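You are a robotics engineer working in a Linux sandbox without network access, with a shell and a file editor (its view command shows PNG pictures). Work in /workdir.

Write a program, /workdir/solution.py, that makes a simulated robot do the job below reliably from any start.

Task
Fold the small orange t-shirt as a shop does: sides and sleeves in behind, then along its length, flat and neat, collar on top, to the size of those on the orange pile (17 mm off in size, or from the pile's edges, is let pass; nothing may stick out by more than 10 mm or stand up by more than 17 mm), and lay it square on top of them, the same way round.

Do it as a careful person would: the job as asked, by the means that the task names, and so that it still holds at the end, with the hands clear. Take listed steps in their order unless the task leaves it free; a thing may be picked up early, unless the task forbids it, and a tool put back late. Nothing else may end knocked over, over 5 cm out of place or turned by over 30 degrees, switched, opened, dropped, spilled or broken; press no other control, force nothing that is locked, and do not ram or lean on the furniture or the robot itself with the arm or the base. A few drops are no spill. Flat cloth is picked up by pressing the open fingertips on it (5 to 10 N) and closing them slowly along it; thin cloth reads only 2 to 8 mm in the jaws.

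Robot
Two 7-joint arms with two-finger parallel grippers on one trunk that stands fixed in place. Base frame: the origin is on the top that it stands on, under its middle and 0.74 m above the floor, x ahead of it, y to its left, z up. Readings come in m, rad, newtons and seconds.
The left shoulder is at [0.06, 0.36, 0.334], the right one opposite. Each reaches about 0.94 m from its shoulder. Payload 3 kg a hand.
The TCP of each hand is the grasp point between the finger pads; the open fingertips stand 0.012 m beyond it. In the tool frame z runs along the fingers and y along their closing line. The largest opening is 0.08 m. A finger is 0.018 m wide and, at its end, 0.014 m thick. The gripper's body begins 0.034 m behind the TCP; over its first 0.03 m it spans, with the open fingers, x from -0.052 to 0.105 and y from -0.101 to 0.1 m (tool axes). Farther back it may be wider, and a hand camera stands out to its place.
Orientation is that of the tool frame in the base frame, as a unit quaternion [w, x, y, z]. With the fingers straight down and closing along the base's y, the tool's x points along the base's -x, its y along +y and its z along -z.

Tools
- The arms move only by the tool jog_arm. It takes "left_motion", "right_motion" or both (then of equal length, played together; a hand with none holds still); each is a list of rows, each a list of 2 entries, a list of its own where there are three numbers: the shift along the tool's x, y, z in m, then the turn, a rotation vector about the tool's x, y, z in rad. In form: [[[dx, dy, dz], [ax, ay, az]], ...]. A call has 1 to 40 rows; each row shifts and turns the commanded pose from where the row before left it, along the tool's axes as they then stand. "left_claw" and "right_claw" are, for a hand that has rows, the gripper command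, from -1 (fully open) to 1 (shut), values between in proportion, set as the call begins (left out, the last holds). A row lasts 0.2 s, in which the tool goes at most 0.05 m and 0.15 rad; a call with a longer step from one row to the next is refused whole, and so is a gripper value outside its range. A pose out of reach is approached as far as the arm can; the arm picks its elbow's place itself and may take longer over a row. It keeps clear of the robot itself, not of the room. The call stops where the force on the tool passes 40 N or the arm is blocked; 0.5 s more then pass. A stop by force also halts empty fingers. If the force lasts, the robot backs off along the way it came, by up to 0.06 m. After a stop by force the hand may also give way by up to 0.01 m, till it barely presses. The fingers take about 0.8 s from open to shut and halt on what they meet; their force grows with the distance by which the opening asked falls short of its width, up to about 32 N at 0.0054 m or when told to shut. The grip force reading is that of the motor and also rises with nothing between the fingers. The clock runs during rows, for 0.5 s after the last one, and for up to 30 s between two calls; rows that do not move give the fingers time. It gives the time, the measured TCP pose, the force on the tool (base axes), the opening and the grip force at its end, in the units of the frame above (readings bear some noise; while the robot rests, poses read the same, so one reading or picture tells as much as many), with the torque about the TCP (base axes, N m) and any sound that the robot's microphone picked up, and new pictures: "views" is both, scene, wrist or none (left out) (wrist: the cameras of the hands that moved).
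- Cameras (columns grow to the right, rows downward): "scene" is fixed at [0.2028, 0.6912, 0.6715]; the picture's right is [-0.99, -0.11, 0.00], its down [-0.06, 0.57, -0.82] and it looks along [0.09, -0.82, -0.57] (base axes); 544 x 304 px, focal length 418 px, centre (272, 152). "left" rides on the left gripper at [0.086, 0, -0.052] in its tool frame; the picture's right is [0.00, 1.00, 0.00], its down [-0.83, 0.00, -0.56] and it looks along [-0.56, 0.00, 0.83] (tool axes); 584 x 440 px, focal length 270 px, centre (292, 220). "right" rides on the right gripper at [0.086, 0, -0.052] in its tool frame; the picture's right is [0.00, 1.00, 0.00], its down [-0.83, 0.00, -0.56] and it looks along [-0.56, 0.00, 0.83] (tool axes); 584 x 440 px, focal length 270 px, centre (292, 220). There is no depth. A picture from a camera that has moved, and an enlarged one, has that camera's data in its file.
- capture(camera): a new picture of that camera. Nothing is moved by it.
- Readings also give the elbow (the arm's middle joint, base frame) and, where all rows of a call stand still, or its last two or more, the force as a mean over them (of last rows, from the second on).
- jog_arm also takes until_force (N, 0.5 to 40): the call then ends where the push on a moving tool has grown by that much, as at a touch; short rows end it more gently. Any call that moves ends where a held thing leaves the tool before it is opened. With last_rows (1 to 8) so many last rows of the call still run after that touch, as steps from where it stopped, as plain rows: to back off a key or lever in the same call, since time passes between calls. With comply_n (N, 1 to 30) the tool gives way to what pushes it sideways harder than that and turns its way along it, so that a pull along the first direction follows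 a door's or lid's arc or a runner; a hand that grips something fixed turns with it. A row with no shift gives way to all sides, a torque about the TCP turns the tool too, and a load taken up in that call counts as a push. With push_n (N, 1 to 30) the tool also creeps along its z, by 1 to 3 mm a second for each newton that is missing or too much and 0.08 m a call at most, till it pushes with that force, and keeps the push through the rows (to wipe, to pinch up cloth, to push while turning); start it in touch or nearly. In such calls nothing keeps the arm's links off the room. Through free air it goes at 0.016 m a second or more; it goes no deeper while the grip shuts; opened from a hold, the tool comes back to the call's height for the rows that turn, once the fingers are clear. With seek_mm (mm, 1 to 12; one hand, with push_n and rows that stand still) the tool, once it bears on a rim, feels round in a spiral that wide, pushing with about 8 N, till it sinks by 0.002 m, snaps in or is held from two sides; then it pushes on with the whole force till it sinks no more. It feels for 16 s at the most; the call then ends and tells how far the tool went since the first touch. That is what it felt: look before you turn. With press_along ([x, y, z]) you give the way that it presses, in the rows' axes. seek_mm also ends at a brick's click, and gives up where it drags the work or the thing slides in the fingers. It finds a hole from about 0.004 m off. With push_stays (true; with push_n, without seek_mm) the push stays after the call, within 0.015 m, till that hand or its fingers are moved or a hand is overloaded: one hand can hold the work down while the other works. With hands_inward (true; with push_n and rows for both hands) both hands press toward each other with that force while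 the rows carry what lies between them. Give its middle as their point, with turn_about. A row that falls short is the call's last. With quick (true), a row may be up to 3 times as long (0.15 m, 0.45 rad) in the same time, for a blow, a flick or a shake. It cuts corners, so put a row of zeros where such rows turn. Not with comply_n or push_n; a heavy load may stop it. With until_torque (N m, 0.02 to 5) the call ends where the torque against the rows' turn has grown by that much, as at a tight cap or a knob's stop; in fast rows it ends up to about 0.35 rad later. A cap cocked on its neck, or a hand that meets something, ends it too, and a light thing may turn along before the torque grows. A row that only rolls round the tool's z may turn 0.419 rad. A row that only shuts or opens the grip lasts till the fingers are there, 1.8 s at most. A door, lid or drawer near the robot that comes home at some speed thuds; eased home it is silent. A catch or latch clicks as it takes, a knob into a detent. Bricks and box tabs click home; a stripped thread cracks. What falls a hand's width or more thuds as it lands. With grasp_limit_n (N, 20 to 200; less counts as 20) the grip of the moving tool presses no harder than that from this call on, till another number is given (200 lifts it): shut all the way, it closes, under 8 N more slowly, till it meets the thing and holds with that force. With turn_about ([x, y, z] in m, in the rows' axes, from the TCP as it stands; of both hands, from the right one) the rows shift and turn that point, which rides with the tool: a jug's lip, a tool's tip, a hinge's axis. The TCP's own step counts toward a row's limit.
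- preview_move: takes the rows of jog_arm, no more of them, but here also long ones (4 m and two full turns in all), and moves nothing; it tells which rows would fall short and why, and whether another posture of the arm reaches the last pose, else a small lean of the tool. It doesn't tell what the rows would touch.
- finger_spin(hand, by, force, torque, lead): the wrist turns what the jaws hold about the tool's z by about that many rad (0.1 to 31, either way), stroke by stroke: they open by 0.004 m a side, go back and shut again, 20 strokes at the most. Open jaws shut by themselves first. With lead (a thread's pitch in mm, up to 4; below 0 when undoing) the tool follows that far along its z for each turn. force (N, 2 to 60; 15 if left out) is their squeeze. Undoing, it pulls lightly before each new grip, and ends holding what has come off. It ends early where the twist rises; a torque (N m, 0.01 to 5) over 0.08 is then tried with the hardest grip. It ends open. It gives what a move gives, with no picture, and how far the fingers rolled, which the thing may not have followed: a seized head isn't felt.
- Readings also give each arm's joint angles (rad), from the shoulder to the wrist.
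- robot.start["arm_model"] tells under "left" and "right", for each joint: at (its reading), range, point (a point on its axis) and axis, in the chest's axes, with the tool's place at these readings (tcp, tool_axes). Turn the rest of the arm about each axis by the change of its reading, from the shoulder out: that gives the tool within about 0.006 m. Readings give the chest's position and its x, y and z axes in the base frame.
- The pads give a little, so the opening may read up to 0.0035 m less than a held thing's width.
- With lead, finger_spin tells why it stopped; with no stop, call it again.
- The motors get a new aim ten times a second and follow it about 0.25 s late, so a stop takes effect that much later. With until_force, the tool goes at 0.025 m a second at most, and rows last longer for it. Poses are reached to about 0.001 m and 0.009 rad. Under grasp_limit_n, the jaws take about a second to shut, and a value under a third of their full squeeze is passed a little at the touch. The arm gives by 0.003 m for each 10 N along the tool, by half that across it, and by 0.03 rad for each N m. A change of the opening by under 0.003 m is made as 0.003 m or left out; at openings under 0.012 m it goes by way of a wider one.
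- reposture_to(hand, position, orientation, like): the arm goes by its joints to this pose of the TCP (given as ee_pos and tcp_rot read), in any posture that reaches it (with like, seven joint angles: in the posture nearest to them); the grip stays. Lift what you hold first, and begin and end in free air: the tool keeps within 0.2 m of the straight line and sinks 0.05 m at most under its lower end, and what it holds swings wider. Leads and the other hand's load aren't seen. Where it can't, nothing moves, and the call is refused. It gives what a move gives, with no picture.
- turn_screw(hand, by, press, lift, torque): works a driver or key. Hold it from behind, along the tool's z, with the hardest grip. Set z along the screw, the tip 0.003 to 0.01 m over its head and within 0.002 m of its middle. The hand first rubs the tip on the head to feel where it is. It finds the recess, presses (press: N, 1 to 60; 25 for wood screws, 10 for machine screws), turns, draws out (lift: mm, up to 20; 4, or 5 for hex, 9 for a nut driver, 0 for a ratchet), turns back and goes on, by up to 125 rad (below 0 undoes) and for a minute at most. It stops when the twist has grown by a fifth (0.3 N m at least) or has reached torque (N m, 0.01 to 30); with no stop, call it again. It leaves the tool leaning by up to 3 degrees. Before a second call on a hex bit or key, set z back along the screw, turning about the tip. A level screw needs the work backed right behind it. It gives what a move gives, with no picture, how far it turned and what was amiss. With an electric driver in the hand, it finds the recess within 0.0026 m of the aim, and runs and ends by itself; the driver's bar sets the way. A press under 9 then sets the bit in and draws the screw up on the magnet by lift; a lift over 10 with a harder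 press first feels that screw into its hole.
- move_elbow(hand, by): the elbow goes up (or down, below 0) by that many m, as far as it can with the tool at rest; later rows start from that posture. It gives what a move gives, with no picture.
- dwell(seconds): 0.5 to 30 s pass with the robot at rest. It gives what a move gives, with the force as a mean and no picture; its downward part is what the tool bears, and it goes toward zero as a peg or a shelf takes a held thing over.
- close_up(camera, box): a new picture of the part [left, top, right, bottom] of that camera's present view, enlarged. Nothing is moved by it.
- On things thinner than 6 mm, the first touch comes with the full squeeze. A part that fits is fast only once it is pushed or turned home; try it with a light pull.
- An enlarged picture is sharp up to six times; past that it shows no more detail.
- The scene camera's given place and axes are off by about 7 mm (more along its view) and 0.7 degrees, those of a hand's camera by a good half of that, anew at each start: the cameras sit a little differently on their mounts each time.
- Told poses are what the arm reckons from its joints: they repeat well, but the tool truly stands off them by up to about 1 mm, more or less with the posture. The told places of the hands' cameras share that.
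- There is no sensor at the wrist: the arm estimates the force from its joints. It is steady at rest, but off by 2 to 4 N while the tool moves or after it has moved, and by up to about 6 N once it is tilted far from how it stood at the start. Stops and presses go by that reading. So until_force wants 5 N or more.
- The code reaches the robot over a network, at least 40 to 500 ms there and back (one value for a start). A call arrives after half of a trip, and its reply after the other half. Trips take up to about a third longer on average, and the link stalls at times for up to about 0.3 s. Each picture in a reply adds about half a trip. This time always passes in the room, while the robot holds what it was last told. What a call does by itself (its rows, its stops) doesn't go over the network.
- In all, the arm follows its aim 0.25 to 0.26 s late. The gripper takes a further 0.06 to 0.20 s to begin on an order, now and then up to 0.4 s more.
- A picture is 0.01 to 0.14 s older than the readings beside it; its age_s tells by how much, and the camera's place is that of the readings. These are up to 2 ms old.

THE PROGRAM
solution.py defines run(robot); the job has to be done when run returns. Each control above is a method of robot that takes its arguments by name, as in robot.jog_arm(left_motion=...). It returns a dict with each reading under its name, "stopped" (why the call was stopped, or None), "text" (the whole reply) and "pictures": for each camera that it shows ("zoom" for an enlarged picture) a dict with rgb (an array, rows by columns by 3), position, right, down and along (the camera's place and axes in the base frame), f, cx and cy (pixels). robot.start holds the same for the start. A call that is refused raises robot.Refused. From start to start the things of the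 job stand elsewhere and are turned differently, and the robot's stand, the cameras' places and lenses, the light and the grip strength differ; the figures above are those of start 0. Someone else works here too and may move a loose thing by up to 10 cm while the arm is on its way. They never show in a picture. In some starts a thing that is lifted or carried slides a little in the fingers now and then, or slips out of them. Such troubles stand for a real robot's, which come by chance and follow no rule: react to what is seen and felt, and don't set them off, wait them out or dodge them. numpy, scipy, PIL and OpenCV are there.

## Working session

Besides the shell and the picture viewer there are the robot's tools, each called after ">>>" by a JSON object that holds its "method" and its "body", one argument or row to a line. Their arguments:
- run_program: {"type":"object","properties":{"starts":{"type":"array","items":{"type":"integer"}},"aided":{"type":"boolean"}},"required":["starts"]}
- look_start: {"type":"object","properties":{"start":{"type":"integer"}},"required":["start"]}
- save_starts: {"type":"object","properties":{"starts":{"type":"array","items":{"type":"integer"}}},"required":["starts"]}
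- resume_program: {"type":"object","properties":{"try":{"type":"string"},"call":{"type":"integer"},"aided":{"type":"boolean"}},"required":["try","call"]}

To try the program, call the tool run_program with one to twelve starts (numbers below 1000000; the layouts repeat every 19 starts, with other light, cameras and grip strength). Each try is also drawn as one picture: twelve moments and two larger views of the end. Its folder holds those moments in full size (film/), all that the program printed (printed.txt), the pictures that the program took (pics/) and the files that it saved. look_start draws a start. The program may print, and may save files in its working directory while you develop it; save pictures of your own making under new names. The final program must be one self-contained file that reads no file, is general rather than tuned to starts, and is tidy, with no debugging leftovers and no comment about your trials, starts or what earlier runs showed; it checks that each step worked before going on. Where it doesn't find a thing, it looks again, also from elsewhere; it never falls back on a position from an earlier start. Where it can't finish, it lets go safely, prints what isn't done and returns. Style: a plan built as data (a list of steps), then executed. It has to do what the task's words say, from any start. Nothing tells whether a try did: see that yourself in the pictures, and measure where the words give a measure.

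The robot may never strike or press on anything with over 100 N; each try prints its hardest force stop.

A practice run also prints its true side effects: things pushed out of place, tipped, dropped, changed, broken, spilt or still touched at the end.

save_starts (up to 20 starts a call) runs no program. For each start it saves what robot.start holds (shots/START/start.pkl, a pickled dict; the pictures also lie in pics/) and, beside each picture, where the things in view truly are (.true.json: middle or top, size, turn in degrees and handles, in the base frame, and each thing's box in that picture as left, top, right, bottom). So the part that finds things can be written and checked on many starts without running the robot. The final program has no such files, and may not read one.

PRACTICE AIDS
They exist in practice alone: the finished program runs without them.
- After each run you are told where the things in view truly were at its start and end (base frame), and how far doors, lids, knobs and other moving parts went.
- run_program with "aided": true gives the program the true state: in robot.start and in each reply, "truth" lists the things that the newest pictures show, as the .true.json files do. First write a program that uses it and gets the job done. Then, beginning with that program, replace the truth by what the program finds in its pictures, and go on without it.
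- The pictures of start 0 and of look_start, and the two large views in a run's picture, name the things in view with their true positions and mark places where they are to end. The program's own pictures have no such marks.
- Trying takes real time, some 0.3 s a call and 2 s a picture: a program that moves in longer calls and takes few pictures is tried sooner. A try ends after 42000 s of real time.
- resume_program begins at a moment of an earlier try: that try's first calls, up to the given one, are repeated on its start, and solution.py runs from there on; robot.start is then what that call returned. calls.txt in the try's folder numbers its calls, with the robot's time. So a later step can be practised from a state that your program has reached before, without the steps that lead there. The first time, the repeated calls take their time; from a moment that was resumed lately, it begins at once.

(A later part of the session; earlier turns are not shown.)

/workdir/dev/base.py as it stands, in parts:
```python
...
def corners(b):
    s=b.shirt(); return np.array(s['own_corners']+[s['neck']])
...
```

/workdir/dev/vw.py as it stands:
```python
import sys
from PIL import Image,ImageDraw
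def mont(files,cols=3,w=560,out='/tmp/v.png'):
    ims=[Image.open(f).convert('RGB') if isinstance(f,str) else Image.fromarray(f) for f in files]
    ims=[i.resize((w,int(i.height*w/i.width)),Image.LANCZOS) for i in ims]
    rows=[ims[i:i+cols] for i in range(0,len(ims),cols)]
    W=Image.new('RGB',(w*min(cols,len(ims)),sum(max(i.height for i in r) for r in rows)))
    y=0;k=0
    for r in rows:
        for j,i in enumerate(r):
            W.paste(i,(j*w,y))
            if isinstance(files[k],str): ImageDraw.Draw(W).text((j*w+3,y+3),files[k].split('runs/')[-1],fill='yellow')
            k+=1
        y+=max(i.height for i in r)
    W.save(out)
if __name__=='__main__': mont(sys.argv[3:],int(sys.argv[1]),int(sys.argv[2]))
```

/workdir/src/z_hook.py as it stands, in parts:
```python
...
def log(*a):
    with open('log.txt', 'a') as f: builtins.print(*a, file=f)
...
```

View /tmp/v.png

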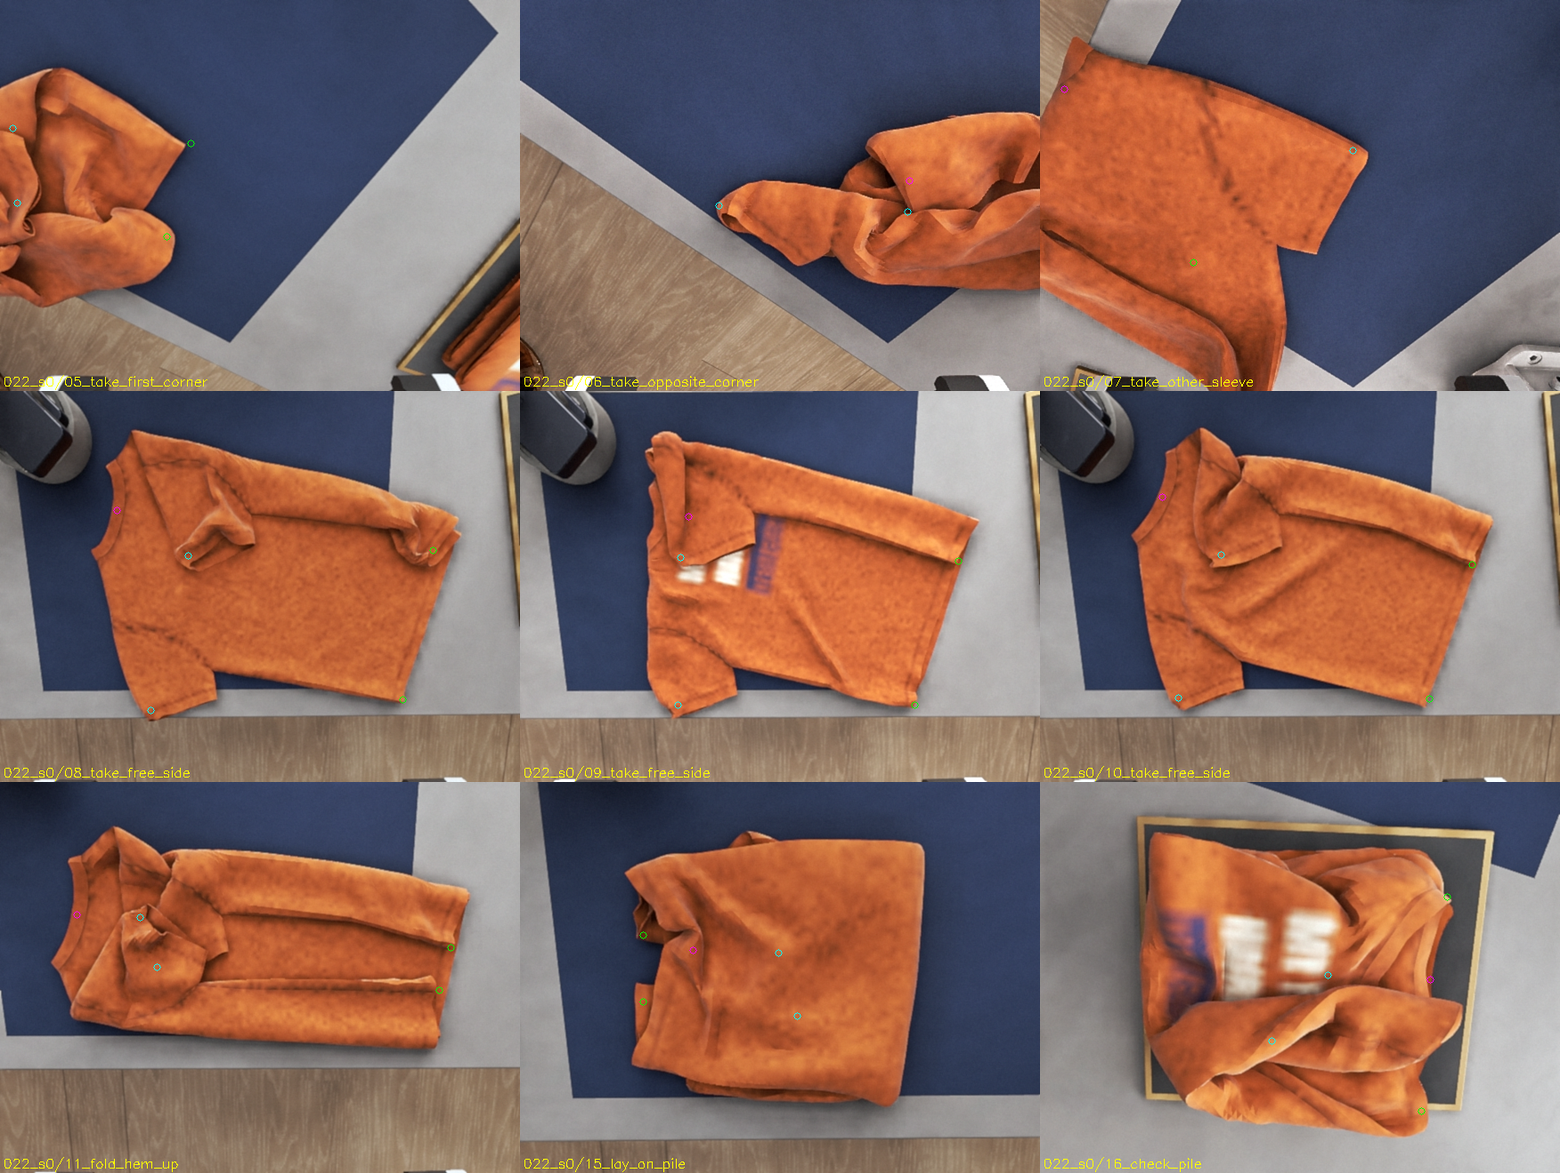

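```bash
cd /workdir/runs; cat > /workdir/dev/lg.sh <<'E'
#!/bin/bash
for d in "$@"; do echo "#### $d"; sed -e 's/array//g; s/corners.*//; s/  */ /g; s/\[ /[/g; s/ \]/]/g; s/ real [0-9]*//' /workdir/runs/$d/log.txt | grep -v "^ pinch\|^ touch" | cut -c1-230; done
E
chmod +x /workdir/dev/lg.sh; /workdir/dev/lg.sh 022_start2 022_start3 022_start5 | grep -v "^ pic"
```

```text
#### 022_start2
STEP survey call 0 t=0
STEP pick_up call 5 t=9
STEP make_room call 12 t=25 ('r', 0.0025)
STEP draw_out_right call 12 t=25 ('r', 0.0025)
STEP take_first_corner call 19 t=42
STEP draw_out_left call 25 t=53 ('l', 0.0025)
STEP take_opposite_corner call 28 t=62 ('l', 0.0025)
STEP lay_doubled call 34 t=72 ('l', 0.0025) ('r', 0.0025)
STEP take_other_sleeve call 41 t=95 ('l', 0.0025)
PRINT Could not take the other sleeve: the left hand does not hold the hem.
STEP pick_up call 50 t=113
STEP make_room call 57 t=130 ('r', 0.0031)
STEP draw_out_right call 57 t=130 ('r', 0.0031)
STEP take_first_corner call 64 t=148
STEP draw_out_left call 70 t=158 ('l', 0.004)
STEP take_opposite_corner call 73 t=167 ('l', 0.0037)
STEP lay_doubled call 79 t=177 ('l', 0.0037) ('r', 0.0031)
STEP take_other_sleeve call 86 t=196 ('l', 0.0037)
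STEP lay_flat call 92 t=206 ('l', 0.0037) ('r', 0.0015)
STEP take_free_side call 97 t=223
PRINT Could not take the other side: the shirt does not lie where it should.
STEP pick_up call 103 t=236
STEP make_room call 110 t=252 ('r', 0.0031)
STEP draw_out_right call 110 t=252 ('r', 0.0031)
STEP take_first_corner call 117 t=269
STEP draw_out_left call 123 t=280 ('l', 0.0025)
STEP take_opposite_corner call 126 t=289 ('l', 0.0025)
STEP lay_doubled call 132 t=299 ('l', 0.0025) ('r', 0.0025)
STEP take_other_sleeve call 139 t=317 ('l', 0.0025)
STEP lay_flat call 145 t=326 ('l', 0.0025) ('r', 0.0025)
STEP take_free_side call 150 t=344
 flat [0.458 -0.196 0.] 169.4 [0.013 -0.154] [0.348 -0.241] it lies face up, the fold is crooked, the fold is off its line, the sleeve is not spread
PRINT Laying the shirt anew: it lies face up, the fold is crooked, the fold is off its line, the sleeve is not spread
STEP lay_flat call 159 t=363 ('l', 0.0025) ('r', 0.0025)
STEP take_free_side call 164 t=380
STOPPED
END
#### 022_start3
STEP survey call 0 t=0
STEP pick_up call 5 t=9
PRINT Could not pick the shirt up: no cloth in the right hand.
STEP pick_up call 14 t=26
STEP make_room call 21 t=40 ('r', 0.0018)
STEP draw_out_right call 31 t=64 ('r', 0.0018)
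STEP take_first_corner call 38 t=80
STEP draw_out_left call 44 t=89 ('l', 0.0028)
STEP take_opposite_corner call 47 t=98 ('l', 0.0028)
STEP lay_doubled call 53 t=108 ('l', 0.0028) ('r', 0.0024)
STEP take_other_sleeve call 60 t=126 ('l', 0.0028)
STEP lay_flat call 66 t=135 ('l', 0.0028) ('r', 0.0024)
STEP take_free_side call 71 t=158
 flat [0.408 -0.21 0.] 160.4 [0.025 -0.173] [0.331 -0.204] its length is off, the fold is crooked, the fold is off its line, the sleeve is not spread
 note 78 jog_arm ['stopped in row 3 (right hand): the force on the tool passed its limit at 55 N (the readings are from after the stop); the commanded pose is now the measured one']
PRINT Could not take the other side: the arm was stopped: stopped in row 3 (right hand): the force on the tool passed its limit at 55 N (the readings are from after the stop); the commanded pose is now the measured one.
STEP pick_up call 82 t=184
STEP make_room call 89 t=200 ('r', 0.0024)
STEP draw_out_right call 89 t=200 ('r', 0.0024)
STEP take_first_corner call 96 t=217
STEP draw_out_left call 102 t=226 ('l', 0.0035)
STEP take_opposite_corner call 105 t=236 ('l', 0.0035)
STEP lay_doubled call 111 t=245 ('l', 0.0035) ('r', 0.0028)
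STEP take_other_sleeve call 118 t=264 ('l', 0.0035)
STEP lay_flat call 124 t=273 ('l', 0.0035) ('r', 0.0024)
STEP take_free_side call 129 t=294
 flat [0.448 -0.215 0.] 164.8 [0.011 -0.108] [0.282 -0.25] the fold is crooked, the hem's corner is tucked in
PRINT Laying the shirt anew: the fold is crooked, the hem's corner is tucked in
STEP lay_flat call 138 t=316 ('l', 0.0035) ('r', 0.0024)
STEP take_free_side call 143 t=333
 flat [0.485 -0.233 0.] 161.6 [0.011 -0.158] [0.297 -0.251] it lies face up
PRINT Laying the shirt anew: it lies face up
STEP lay_flat call 152 t=351 ('l', 0.0024) ('r', 0.0024)
STEP take_free_side call 157 t=374
STOPPED
END
#### 022_start5
STEP survey call 0 t=0
STEP pick_up call 5 t=9
PRINT Could not pick the shirt up: no cloth in the right hand.
STEP pick_up call 14 t=26
STEP make_room call 21 t=41 ('r', 0.0033)
STEP draw_out_right call 21 t=41 ('r', 0.0033)
STEP take_first_corner call 28 t=57
STEP draw_out_left call 34 t=67 ('l', 0.0041)
STEP take_opposite_corner call 37 t=76 ('l', 0.0041)
STEP lay_doubled call 43 t=85 ('l', 0.0041) ('r', 0.0033)
 note 45 jog_arm ["stopped in row 17 (right hand): the force on the tool changed by as much as was asked; the commanded pose now lies on the row's line, as far along as the tool got"]
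STEP take_other_sleeve call 50 t=108 ('l', 0.0041)
 note 53 jog_arm ['right hand out of reach, approached as far as the arm can: row 4 (row 4: the arm would meet the other arm; short by 0.035 m and 0.087 rad)']
 note 54 jog_arm ['right hand out of reach, approached as far as the arm can: row 3 (row 3: the arm would meet the other arm; short by 0.01 m and 0.0 rad)']
 note 55 jog_arm ['right hand out of reach, approached as far as the arm can: row 1 (row 1: the arm would meet the other arm; short by 0.01 m and 0.105 rad)']
 note 58 jog_arm ['right hand out of reach, approached as far as the arm can: row 4 (row 4: the arm would meet the other arm; short by 0.017 m and 0.017 rad)']
 note 60 jog_arm ['right hand out of reach, approached as far as the arm can: row 2 (row 2: the arm would meet the other arm; short by 0.023 m and 0.035 rad)']
 note 63 jog_arm ['right hand out of reach, approached as far as the arm can: row 4 (row 4: the arm would meet the other arm; short by 0.022 m and 0.035 rad)']
PRINT Could not take the other sleeve: the right hand did not get to its place.
STEP pick_up call 70 t=140
STEP make_room call 77 t=156 ('r', 0.0033)
STEP draw_out_right call 77 t=156 ('r', 0.0033)
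STEP take_first_corner call 84 t=172
STEP draw_out_left call 90 t=181 ('l', 0.0041)
STEP take_opposite_corner call 93 t=190 ('l', 0.0041)
STEP lay_doubled call 99 t=200 ('l', 0.0041) ('r', 0.0033)
STEP take_other_sleeve call 106 t=218 ('l', 0.0041)
PRINT Could not take the other sleeve: the left hand does not hold the hem.
STEP pick_up call 115 t=236
STEP make_room call 122 t=256 ('r', 0.003)
STEP draw_out_right call 122 t=256 ('r', 0.003)
STEP take_first_corner call 129 t=272
STEP draw_out_left call 135 t=281 ('l', 0.0019)
STEP take_opposite_corner call 138 t=290 ('l', 0.0019)
STEP lay_doubled call 144 t=300 ('l', 0.0019) ('r', 0.0022)
STEP take_other_sleeve call 151 t=318 ('l', 0.0019)
STEP lay_flat call 157 t=328 ('l', 0.0019) ('r', 0.0022)
 note 158 jog_arm ['right hand out of reach, approached as far as the arm can: row 5 (row 5: the arm would meet the other arm; short by 0.027 m and 0.0 rad)']
PRINT Could not lay it flat and fold one side in: the left hand did not get to its place.
STEP pick_up call 164 t=344
STOPPED
END
```

```bash
cd /workdir/runs; /workdir/dev/lg.sh 022_start15 022_start18 | grep -v "^ pic"
```

```text
#### 022_start15
STEP survey call 0 t=0
STEP pick_up call 5 t=9
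STEP make_room call 12 t=25 ('r', 0.0017)
STEP draw_out_right call 12 t=25 ('r', 0.0017)
STEP take_first_corner call 19 t=41
STEP draw_out_left call 25 t=50 ('l', 0.0017)
STEP take_opposite_corner call 28 t=58 ('l', 0.0017)
STEP lay_doubled call 34 t=68 ('l', 0.0017) ('r', 0.003)
STEP take_other_sleeve call 41 t=86 ('l', 0.0017)
STEP lay_flat call 47 t=95 ('l', 0.0017) ('r', 0.0026)
STEP take_free_side call 52 t=112
 flat [0.468 -0.161 0.] 167.8 [0.033 -0.103] [0.319 -0.251] it lies face up, the fold is crooked, the hem's corner is tucked in, the sleeve is not spread
PRINT Laying the shirt anew: it lies face up, the fold is crooked, the hem's corner is tucked in, the sleeve is not spread
STEP lay_flat call 61 t=131 ('l', 0.0053) ('r', 0.0026)
STEP take_free_side call 66 t=148
 flat [0.44 -0.171 0.] 162.8 [-0.004 -0.108] [0.192 -0.227] its length is off, the fold is crooked, the hem's corner is tucked in, the sleeve is not spread
PRINT Could not take the other side: the shirt has not opened out.
STEP pick_up call 72 t=161
STEP make_room call 79 t=175 ('r', 0.0036)
STEP draw_out_right call 79 t=175 ('r', 0.0036)
STEP take_first_corner call 86 t=191
STEP draw_out_left call 92 t=200 ('l', 0.0026)
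STEP take_opposite_corner call 95 t=209 ('l', 0.0026)
STEP lay_doubled call 101 t=218 ('l', 0.0026) ('r', 0.0036)
STEP take_other_sleeve call 108 t=236 ('l', 0.0026)
STEP lay_flat call 114 t=245 ('l', 0.0026) ('r', 0.003)
STEP take_free_side call 119 t=263
 flat [0.447 -0.198 0.] 160.0 [0.052 -0.15] [0.243 -0.254] the fold is crooked, the fold is off its line, the hem's corner is tucked in, the sleeve is not spread
PRINT Could not take the other side: the shirt has not opened out.
STEP pick_up call 125 t=276
STEP make_room call 132 t=290 ('r', 0.003)
STEP draw_out_right call 132 t=290 ('r', 0.003)
STEP take_first_corner call 139 t=307
STEP draw_out_left call 145 t=317 ('l', 0.002)
STEP take_opposite_corner call 148 t=326 ('l', 0.002)
STEP lay_doubled call 154 t=336 ('l', 0.002) ('r', 0.004)
STEP take_other_sleeve call 161 t=354 ('l', 0.002)
STOPPED
END
#### 022_start18
STEP survey call 0 t=0
STEP pick_up call 5 t=8
STEP make_room call 12 t=22 ('r', 0.0023)
STEP draw_out_right call 22 t=46 ('r', 0.0023)
STEP take_first_corner call 29 t=61
STEP draw_out_left call 35 t=70 ('l', 0.0029)
STEP take_opposite_corner call 38 t=79 ('l', 0.0029)
STEP lay_doubled call 44 t=88 ('l', 0.0029) ('r', 0.0034)
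STEP take_other_sleeve call 51 t=106 ('l', 0.0029)
STEP lay_flat call 57 t=115 ('l', 0.0029) ('r', 0.0021)
STEP take_free_side call 62 t=133
 flat [0.403 -0.229 0.] 162.3 [0.067 -0.15] [0.141 -0.206] it lies face up, its length is off, the fold is crooked, the fold is off its line, the hem's corner is tucked in, the sleeve is not spread
PRINT Could not take the other side: the shirt has not opened out.
STEP pick_up call 68 t=145
STEP make_room call 75 t=161 ('r', 0.0042)
STEP draw_out_right call 75 t=161 ('r', 0.0042)
STEP take_first_corner call 82 t=177
STEP draw_out_left call 88 t=186 ('l', 0.0026)
STEP take_opposite_corner call 91 t=195 ('l', 0.0026)
STEP lay_doubled call 97 t=204 ('l', 0.0026) ('r', 0.0029)
 note 99 jog_arm ["stopped in row 18 (right hand): the force on the tool changed by as much as was asked; the commanded pose now lies on the row's line, as far along as the tool got"]
STEP take_other_sleeve call 104 t=221 ('l', 0.0026)
PRINT Could not take the other sleeve: the left hand does not hold the hem.
STEP pick_up call 113 t=238
STEP make_room call 120 t=253 ('r', 0.0023)
STEP draw_out_right call 120 t=253 ('r', 0.0023)
STEP take_first_corner call 127 t=268
 note 131 jog_arm ['stopped in row 3 (left hand): the force on the tool passed its limit at 71 N (the readings are from after the stop); the commanded pose is now the measured one']
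 note 136 jog_arm ['stopped in row 3 (left hand): the force on the tool passed its limit at 53 N (the readings are from after the stop); the commanded pose is now the measured one']
 note 141 jog_arm ['stopped in row 3 (left hand): the force on the tool passed its limit at 53 N (the readings are from after the stop); the commanded pose is now the measured one']
PRINT Could not take its trailing corner: the arm was stopped: stopped in row 3 (left hand): the force on the tool passed its limit at 53 N (the readings are from after the stop); the commanded pose is now the measured one.
STEP pick_up call 144 t=295
STEP make_room call 151 t=314 ('r', 0.0039)
STEP draw_out_right call 151 t=314 ('r', 0.0039)
STEP take_first_corner call 158 t=330
 note 162 jog_arm ['stopped in row 3 (left hand): the force on the tool passed its limit at 63 N (the readings are from after the stop); the commanded pose is now the measured one']
 note 167 jog_arm ['stopped in row 3 (left hand): the force on the tool passed its limit at 67 N (the readings are from after the stop); the commanded pose is now the measured one']
 note 172 jog_arm ['stopped in row 3 (left hand): the force on the tool passed its limit at 89 N (the readings are from after the stop); the commanded pose is now the measured one']
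PRINT Could not take its trailing corner: the arm was stopped: stopped in row 3 (left hand): the force on the tool passed its limit at 89 N (the readings are from after the stop); the commanded pose is now the measured one.
STEP pick_up call 175 t=359
STEP make_room call 182 t=374 ('r', 0.0031)
STEP draw_out_right call 182 t=374 ('r', 0.0031)
STEP take_first_corner call 189 t=389
STEP draw_out_left call 195 t=398 ('l', 0.0034)
STEP take_opposite_corner call 198 t=406 ('l', 0.0034)
STOPPED
END
```

```bash
cd /workdir; ls runs/022_start2/*.pkl | xargs -n1 basename | tr '\n' ' '; python3 dev/v2.py 4 400 $(ls runs/022_start2/*.pkl | tail -n +2); grep "pic\|pinch" runs/022_start2/log.txt | sed 's/array//g; s/  */ /g; s/\[ /[/g' | cut -c1-220
```

```text
01_survey.pkl 02_pick_up.pkl 03_take_first_corner.pkl 04_take_opposite_corner.pkl 05_take_other_sleeve.pkl 06_pick_up.pkl 07_take_first_corner.pkl 08_take_opposite_corner.pkl 09_take_other_sleeve.pkl 10_take_free_side.pkl 11_pick_up.pkl 12_take_first_corner.pkl 13_take_opposite_corner.pkl 14_take_other_sleeve.pkl 15_take_free_side.pkl  pic 01_survey open 0.22 top 0.065 corners [[0.349 -0.2 0.003] [0.304 -0.157 0.002] [0.361 -0.109 0.001] [0.215 -0.236 0.001] [0.264 -0.127 0.002]]
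STEP pick_up call 5 t=9 real 10
 pic 02_pick_up open 0.22 top 0.065 corners [[0.349 -0.2 0.003] [0.304 -0.157 0.002] [0.361 -0.109 0.001] [0.215 -0.236 0.001] [0.264 -0.127 0.002]]
 pinch {'r': (([0.261, -0.07 , 0.003]), 41)}
 pic 03_take_first_corner open 0.35 top 0.056 corners [[0.333 -0.209 0.002] [0.339 -0.109 0.002] [0.204 -0.287 0.001] [0.216 -0.296 0.056] [0.095 -0.368 0.002]]
 pinch {'l': (([0.342, -0.11 , 0. ]), -63)}
 pic 04_take_opposite_corner open 0.42 top 0.203 corners [[0.482 -0.107 0.002] [0.474 -0.056 0.181] [0.3 -0.081 0.005] [0.34 -0.322 0.001] [0.193 -0.18 0.002]]
 pinch {'r': (([0.191, -0.248, 0. ]), -57)}
 pic 05_take_other_sleeve open 0.42 top 0.125 corners [[0.379 -0.15 0.002] [0.471 -0.059 0.102] [0.319 -0.252 0.001] [0.486 -0.47 -0.015] [0.408 -0.432 0.002]]
STEP pick_up call 50 t=113 real 730
 pic 06_pick_up open 0.37 top 0.069 corners [[0.378 -0.15 0.002] [0.376 -0.12 0.034] [0.319 -0.252 0.001] [0.486 -0.47 -0.014] [0.407 -0.433 0.002]]
 pinch {'r': (([0.386, -0.089, 0.003]), 5)}
 pic 07_take_first_corner open 0.32 top 0.065 corners [[0.22 -0.351 0.015] [0.052 -0.353 0.002] [0.324 -0.199 0.038] [0.351 -0.157 0.009] [0.268 -0.169 0.004]]
 pinch {'l': (([0.349, -0.177, 0. ]), -26)}
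 pic 08_take_opposite_corner open 0.33 top 0.206 corners [[0.375 -0.203 0.005] [0.141 -0.213 0.002] [0.296 -0.222 0.001] [0.465 -0.054 0.195] [0.439 -0.124 0.006]]
 pinch {'r': (([0.146, -0.212, 0. ]), -76)}
 pic 09_take_other_sleeve open 0.46 top 0.127 corners [[0.442 -0.295 0.002] [0.443 -0.424 0.035] [0.269 -0.361 0.001] [0.462 -0.055 0.116] [0.34 -0.115 0.004]]
 pinch {'r': (([0.301, -0.149, 0. ]), 58)}
 pic 10_take_free_side open 0.62 top 0.039 corners [[0.311 -0.382 0.004] [0.112 -0.338 0.008] [0.187 -0.053 0.001] [0.441 -0.163 0.031] [0.247 -0.182 0.014]]
STEP pick_up call 103 t=236 real 1418
 pic 11_pick_up open 0.62 top 0.039 corners [[0.311 -0.382 0.004] [0.112 -0.338 0.008] [0.187 -0.053 0.001] [0.441 -0.163 0.031] [0.247 -0.182 0.014]]
 pinch {'r': (([0.445, -0.147, 0.003]), 82)}
 pic 12_take_first_corner open 0.40 top 0.057 corners [[0.307 -0.151 0.029] [0.378 -0.069 0.002] [0.262 -0.238 0.001] [0.081 -0.4 0.014] [0.211 -0.313 0.002]]
 pinch {'l': (([0.368, -0.075, 0. ]), -36)}
 pic 13_take_opposite_corner open 0.39 top 0.196 corners [[0.449 -0.107 0.002] [0.474 -0.058 0.175] [0.228 -0.125 0.011] [0.202 -0.351 0.015] [0.24 -0.199 0.002]]
 pinch {'r': (([0.178, -0.317, 0. ]), -55)}
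 pic 14_take_other_sleeve open 0.45 top 0.116 corners [[0.378 -0.182 0.002] [0.472 -0.056 0.095] [0.235 -0.21 0.009] [0.479 -0.431 0.033] [0.39 -0.412 0.002]]
 pinch {'r': (([0.245, -0.195, 0. ]), 70)}
 pic 15_take_free_side open 0.75 top 0.042 corners [[0.42 -0.322 0.002] [0.455 -0.134 0.014] [0.151 -0.169 0.018] [0.078 -0.357 0.014] [0.066 -0.105 0.002]]
 pinch {'l': (([0.4 , -0.335, 0. ]), -11), 'r': (([0.078, -0.362, 0. ]), -11)}
```

View /tmp/v.png

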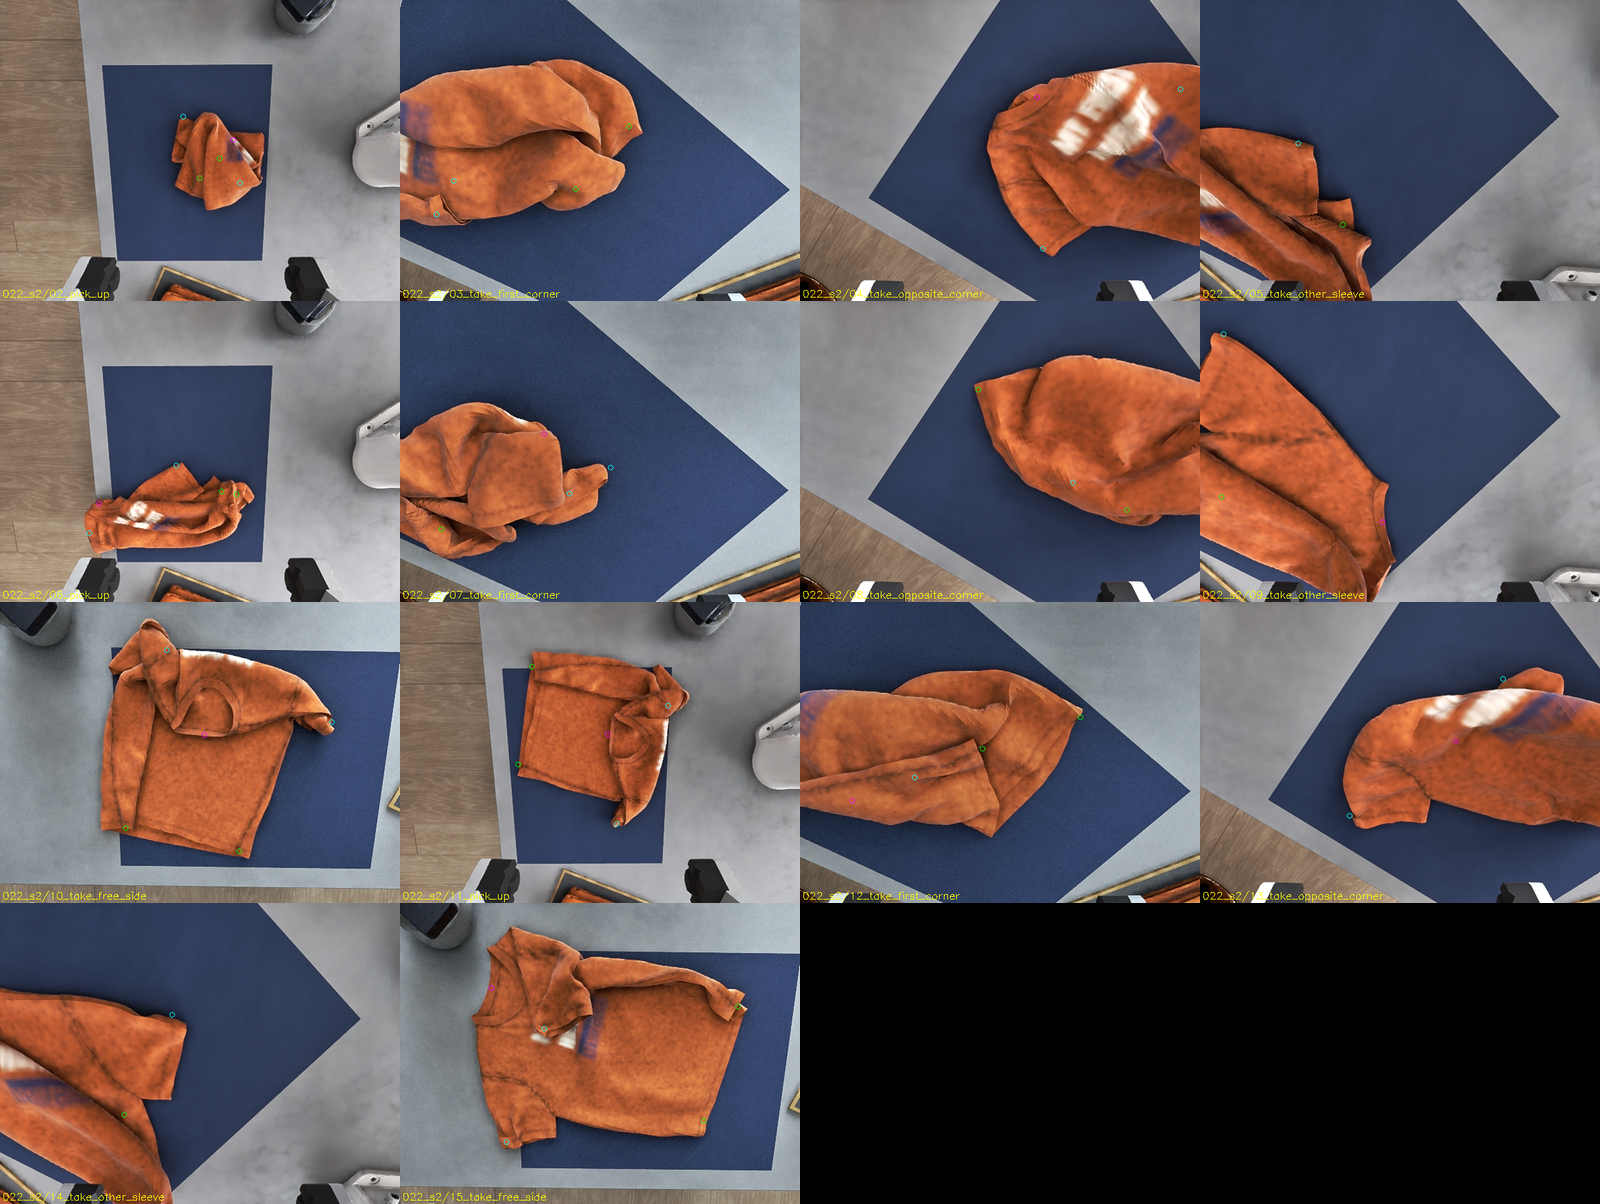

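```bash
cd /workdir; python3 dev/v2.py 4 400 $(ls runs/022_start3/*.pkl | tail -n +2 | grep -v make_room); cp /tmp/v.png /tmp/v3.png; python3 dev/v2.py 4 400 $(ls runs/022_start5/*.pkl | tail -n +2 | grep -v make_room); cp /tmp/v.png /tmp/v5.png
```

```text
(no output)
```

View /tmp/v3.png

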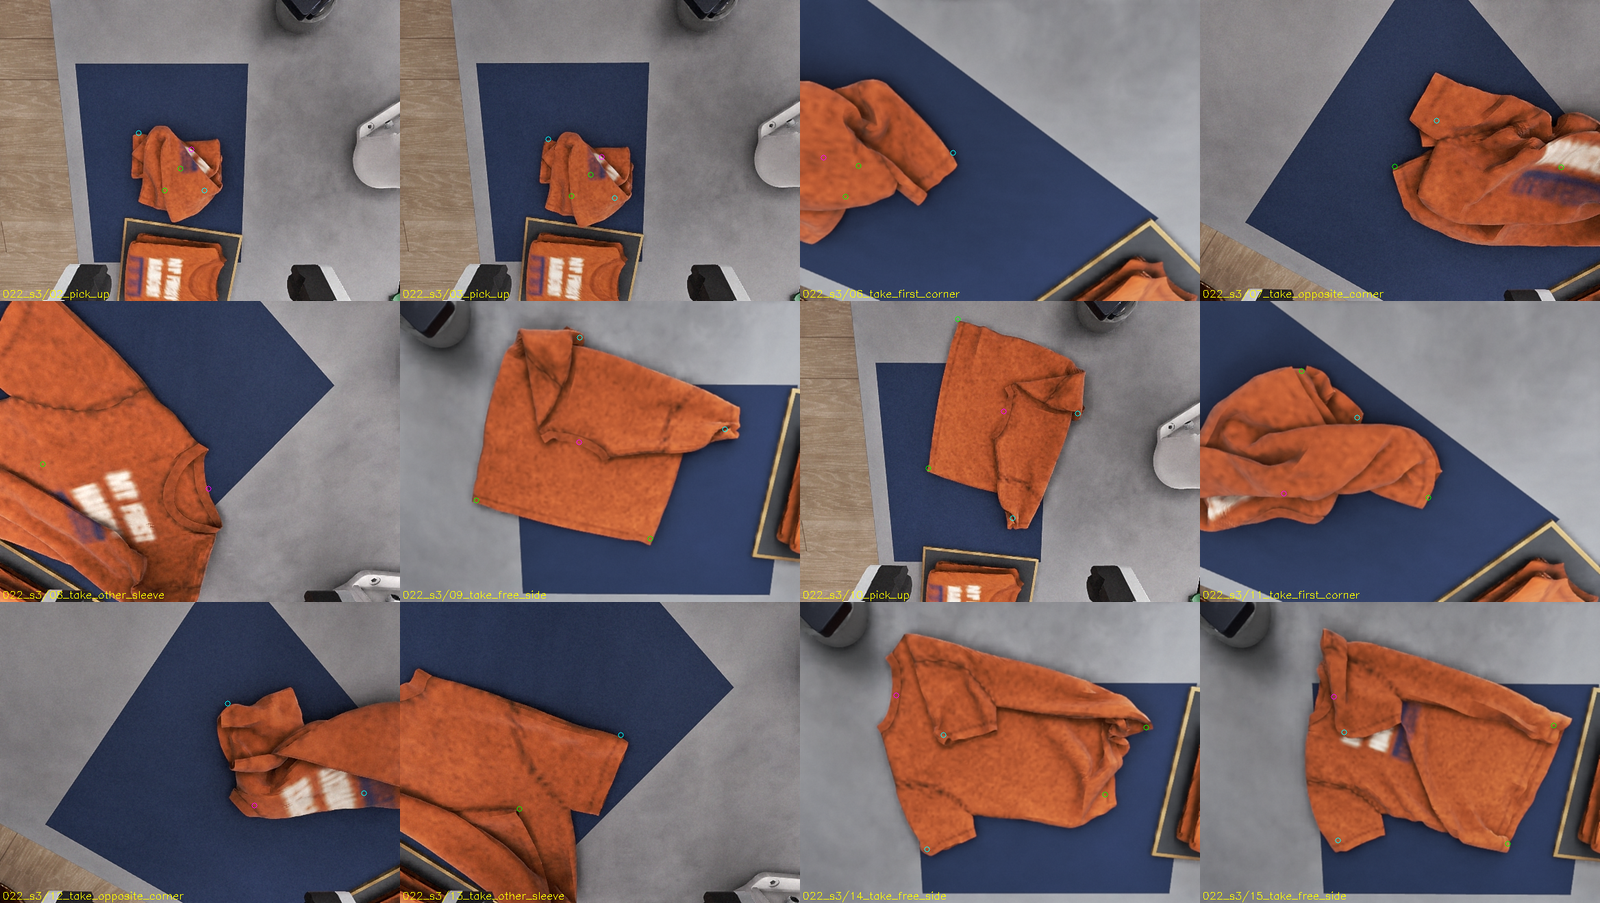

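View /tmp/v5.png

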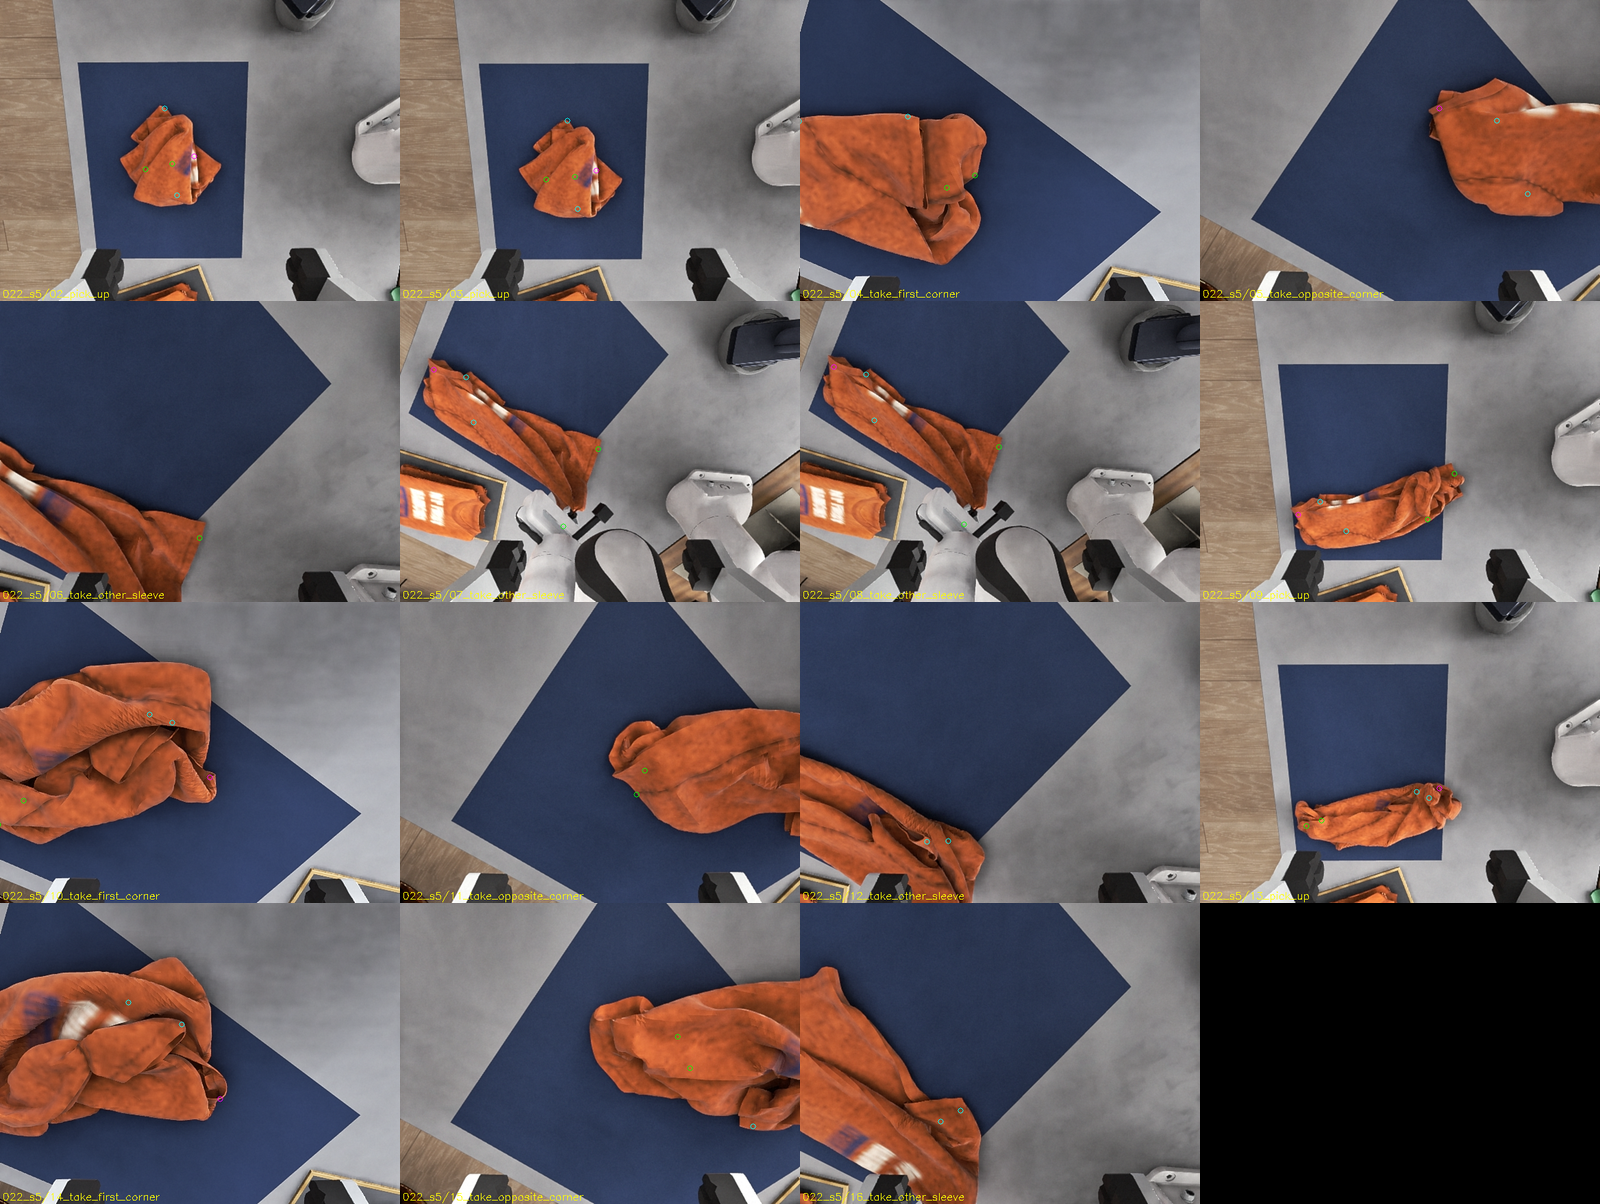

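```bash
cd /workdir; python3 dev/v2.py 4 400 $(ls runs/022_start15/*.pkl | tail -n +2 | grep -v make_room); cp /tmp/v.png /tmp/v3.png; python3 dev/v2.py 5 330 $(ls runs/022_start18/*.pkl | tail -n +2 | grep -v make_room); cp /tmp/v.png /tmp/v5.png
```

```text
(no output)
```

View /tmp/v3.png

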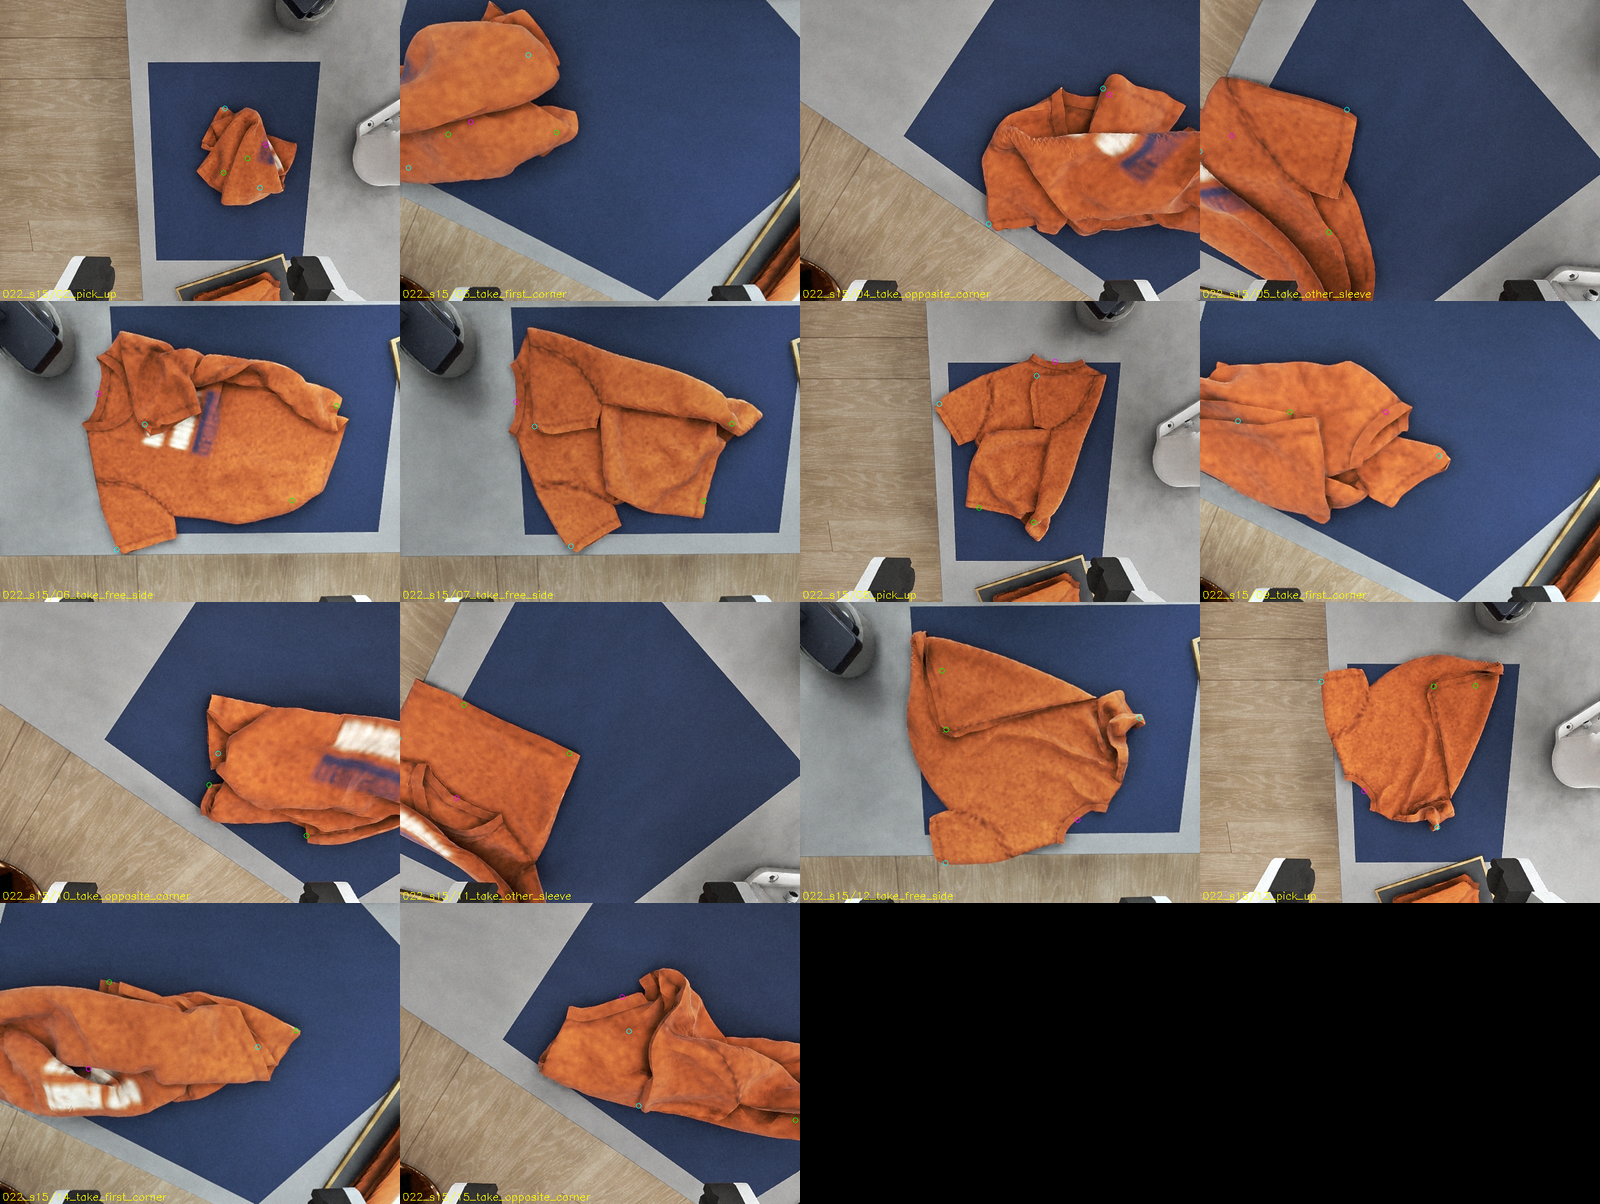

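View /tmp/v5.png

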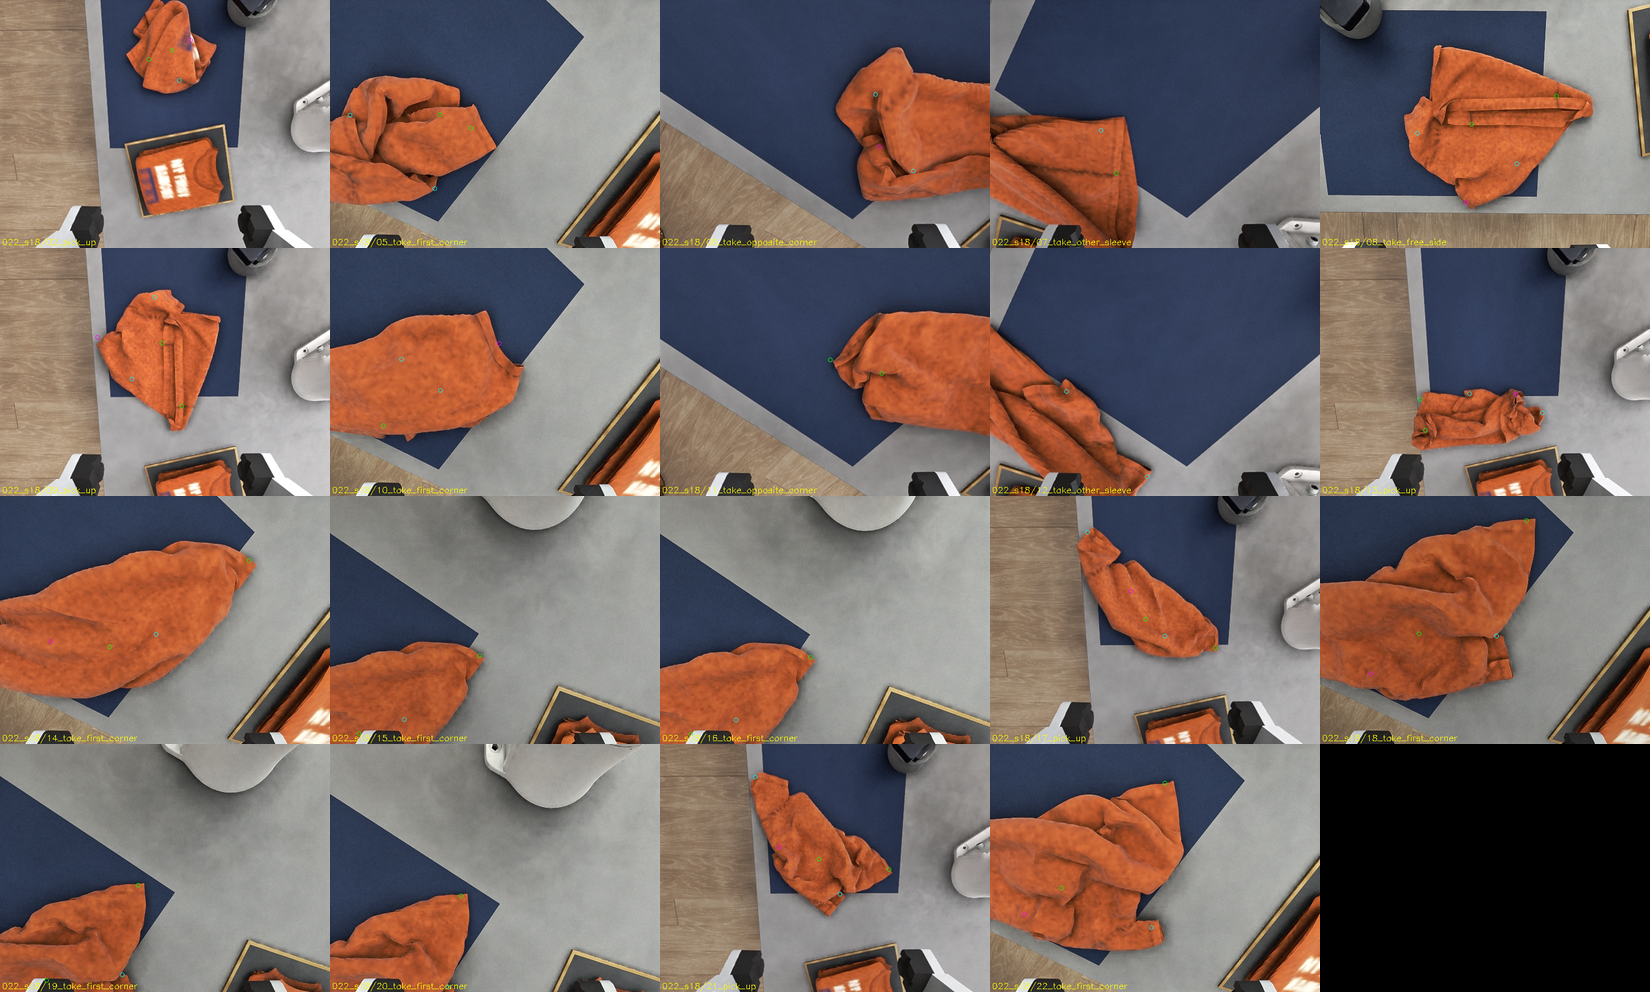

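```bash
cd /workdir; python3 dev/v2.py 2 760 o 0.25 -0.15 0.26 0.006 runs/022_start0/{08,10,11,15}*.pkl; sed -n '112,119p' runs/022_start0/calls.txt | cut -c1-300
```

```text
112 223.8 s jog_arm
113 228.9 s jog_arm
114 230.3 s jog_arm
115 231.6 s jog_arm
116 232.8 s jog_arm
117 234.0 s jog_arm
118 236.8 s reposture_to
119 238.9 s reposture_to
```

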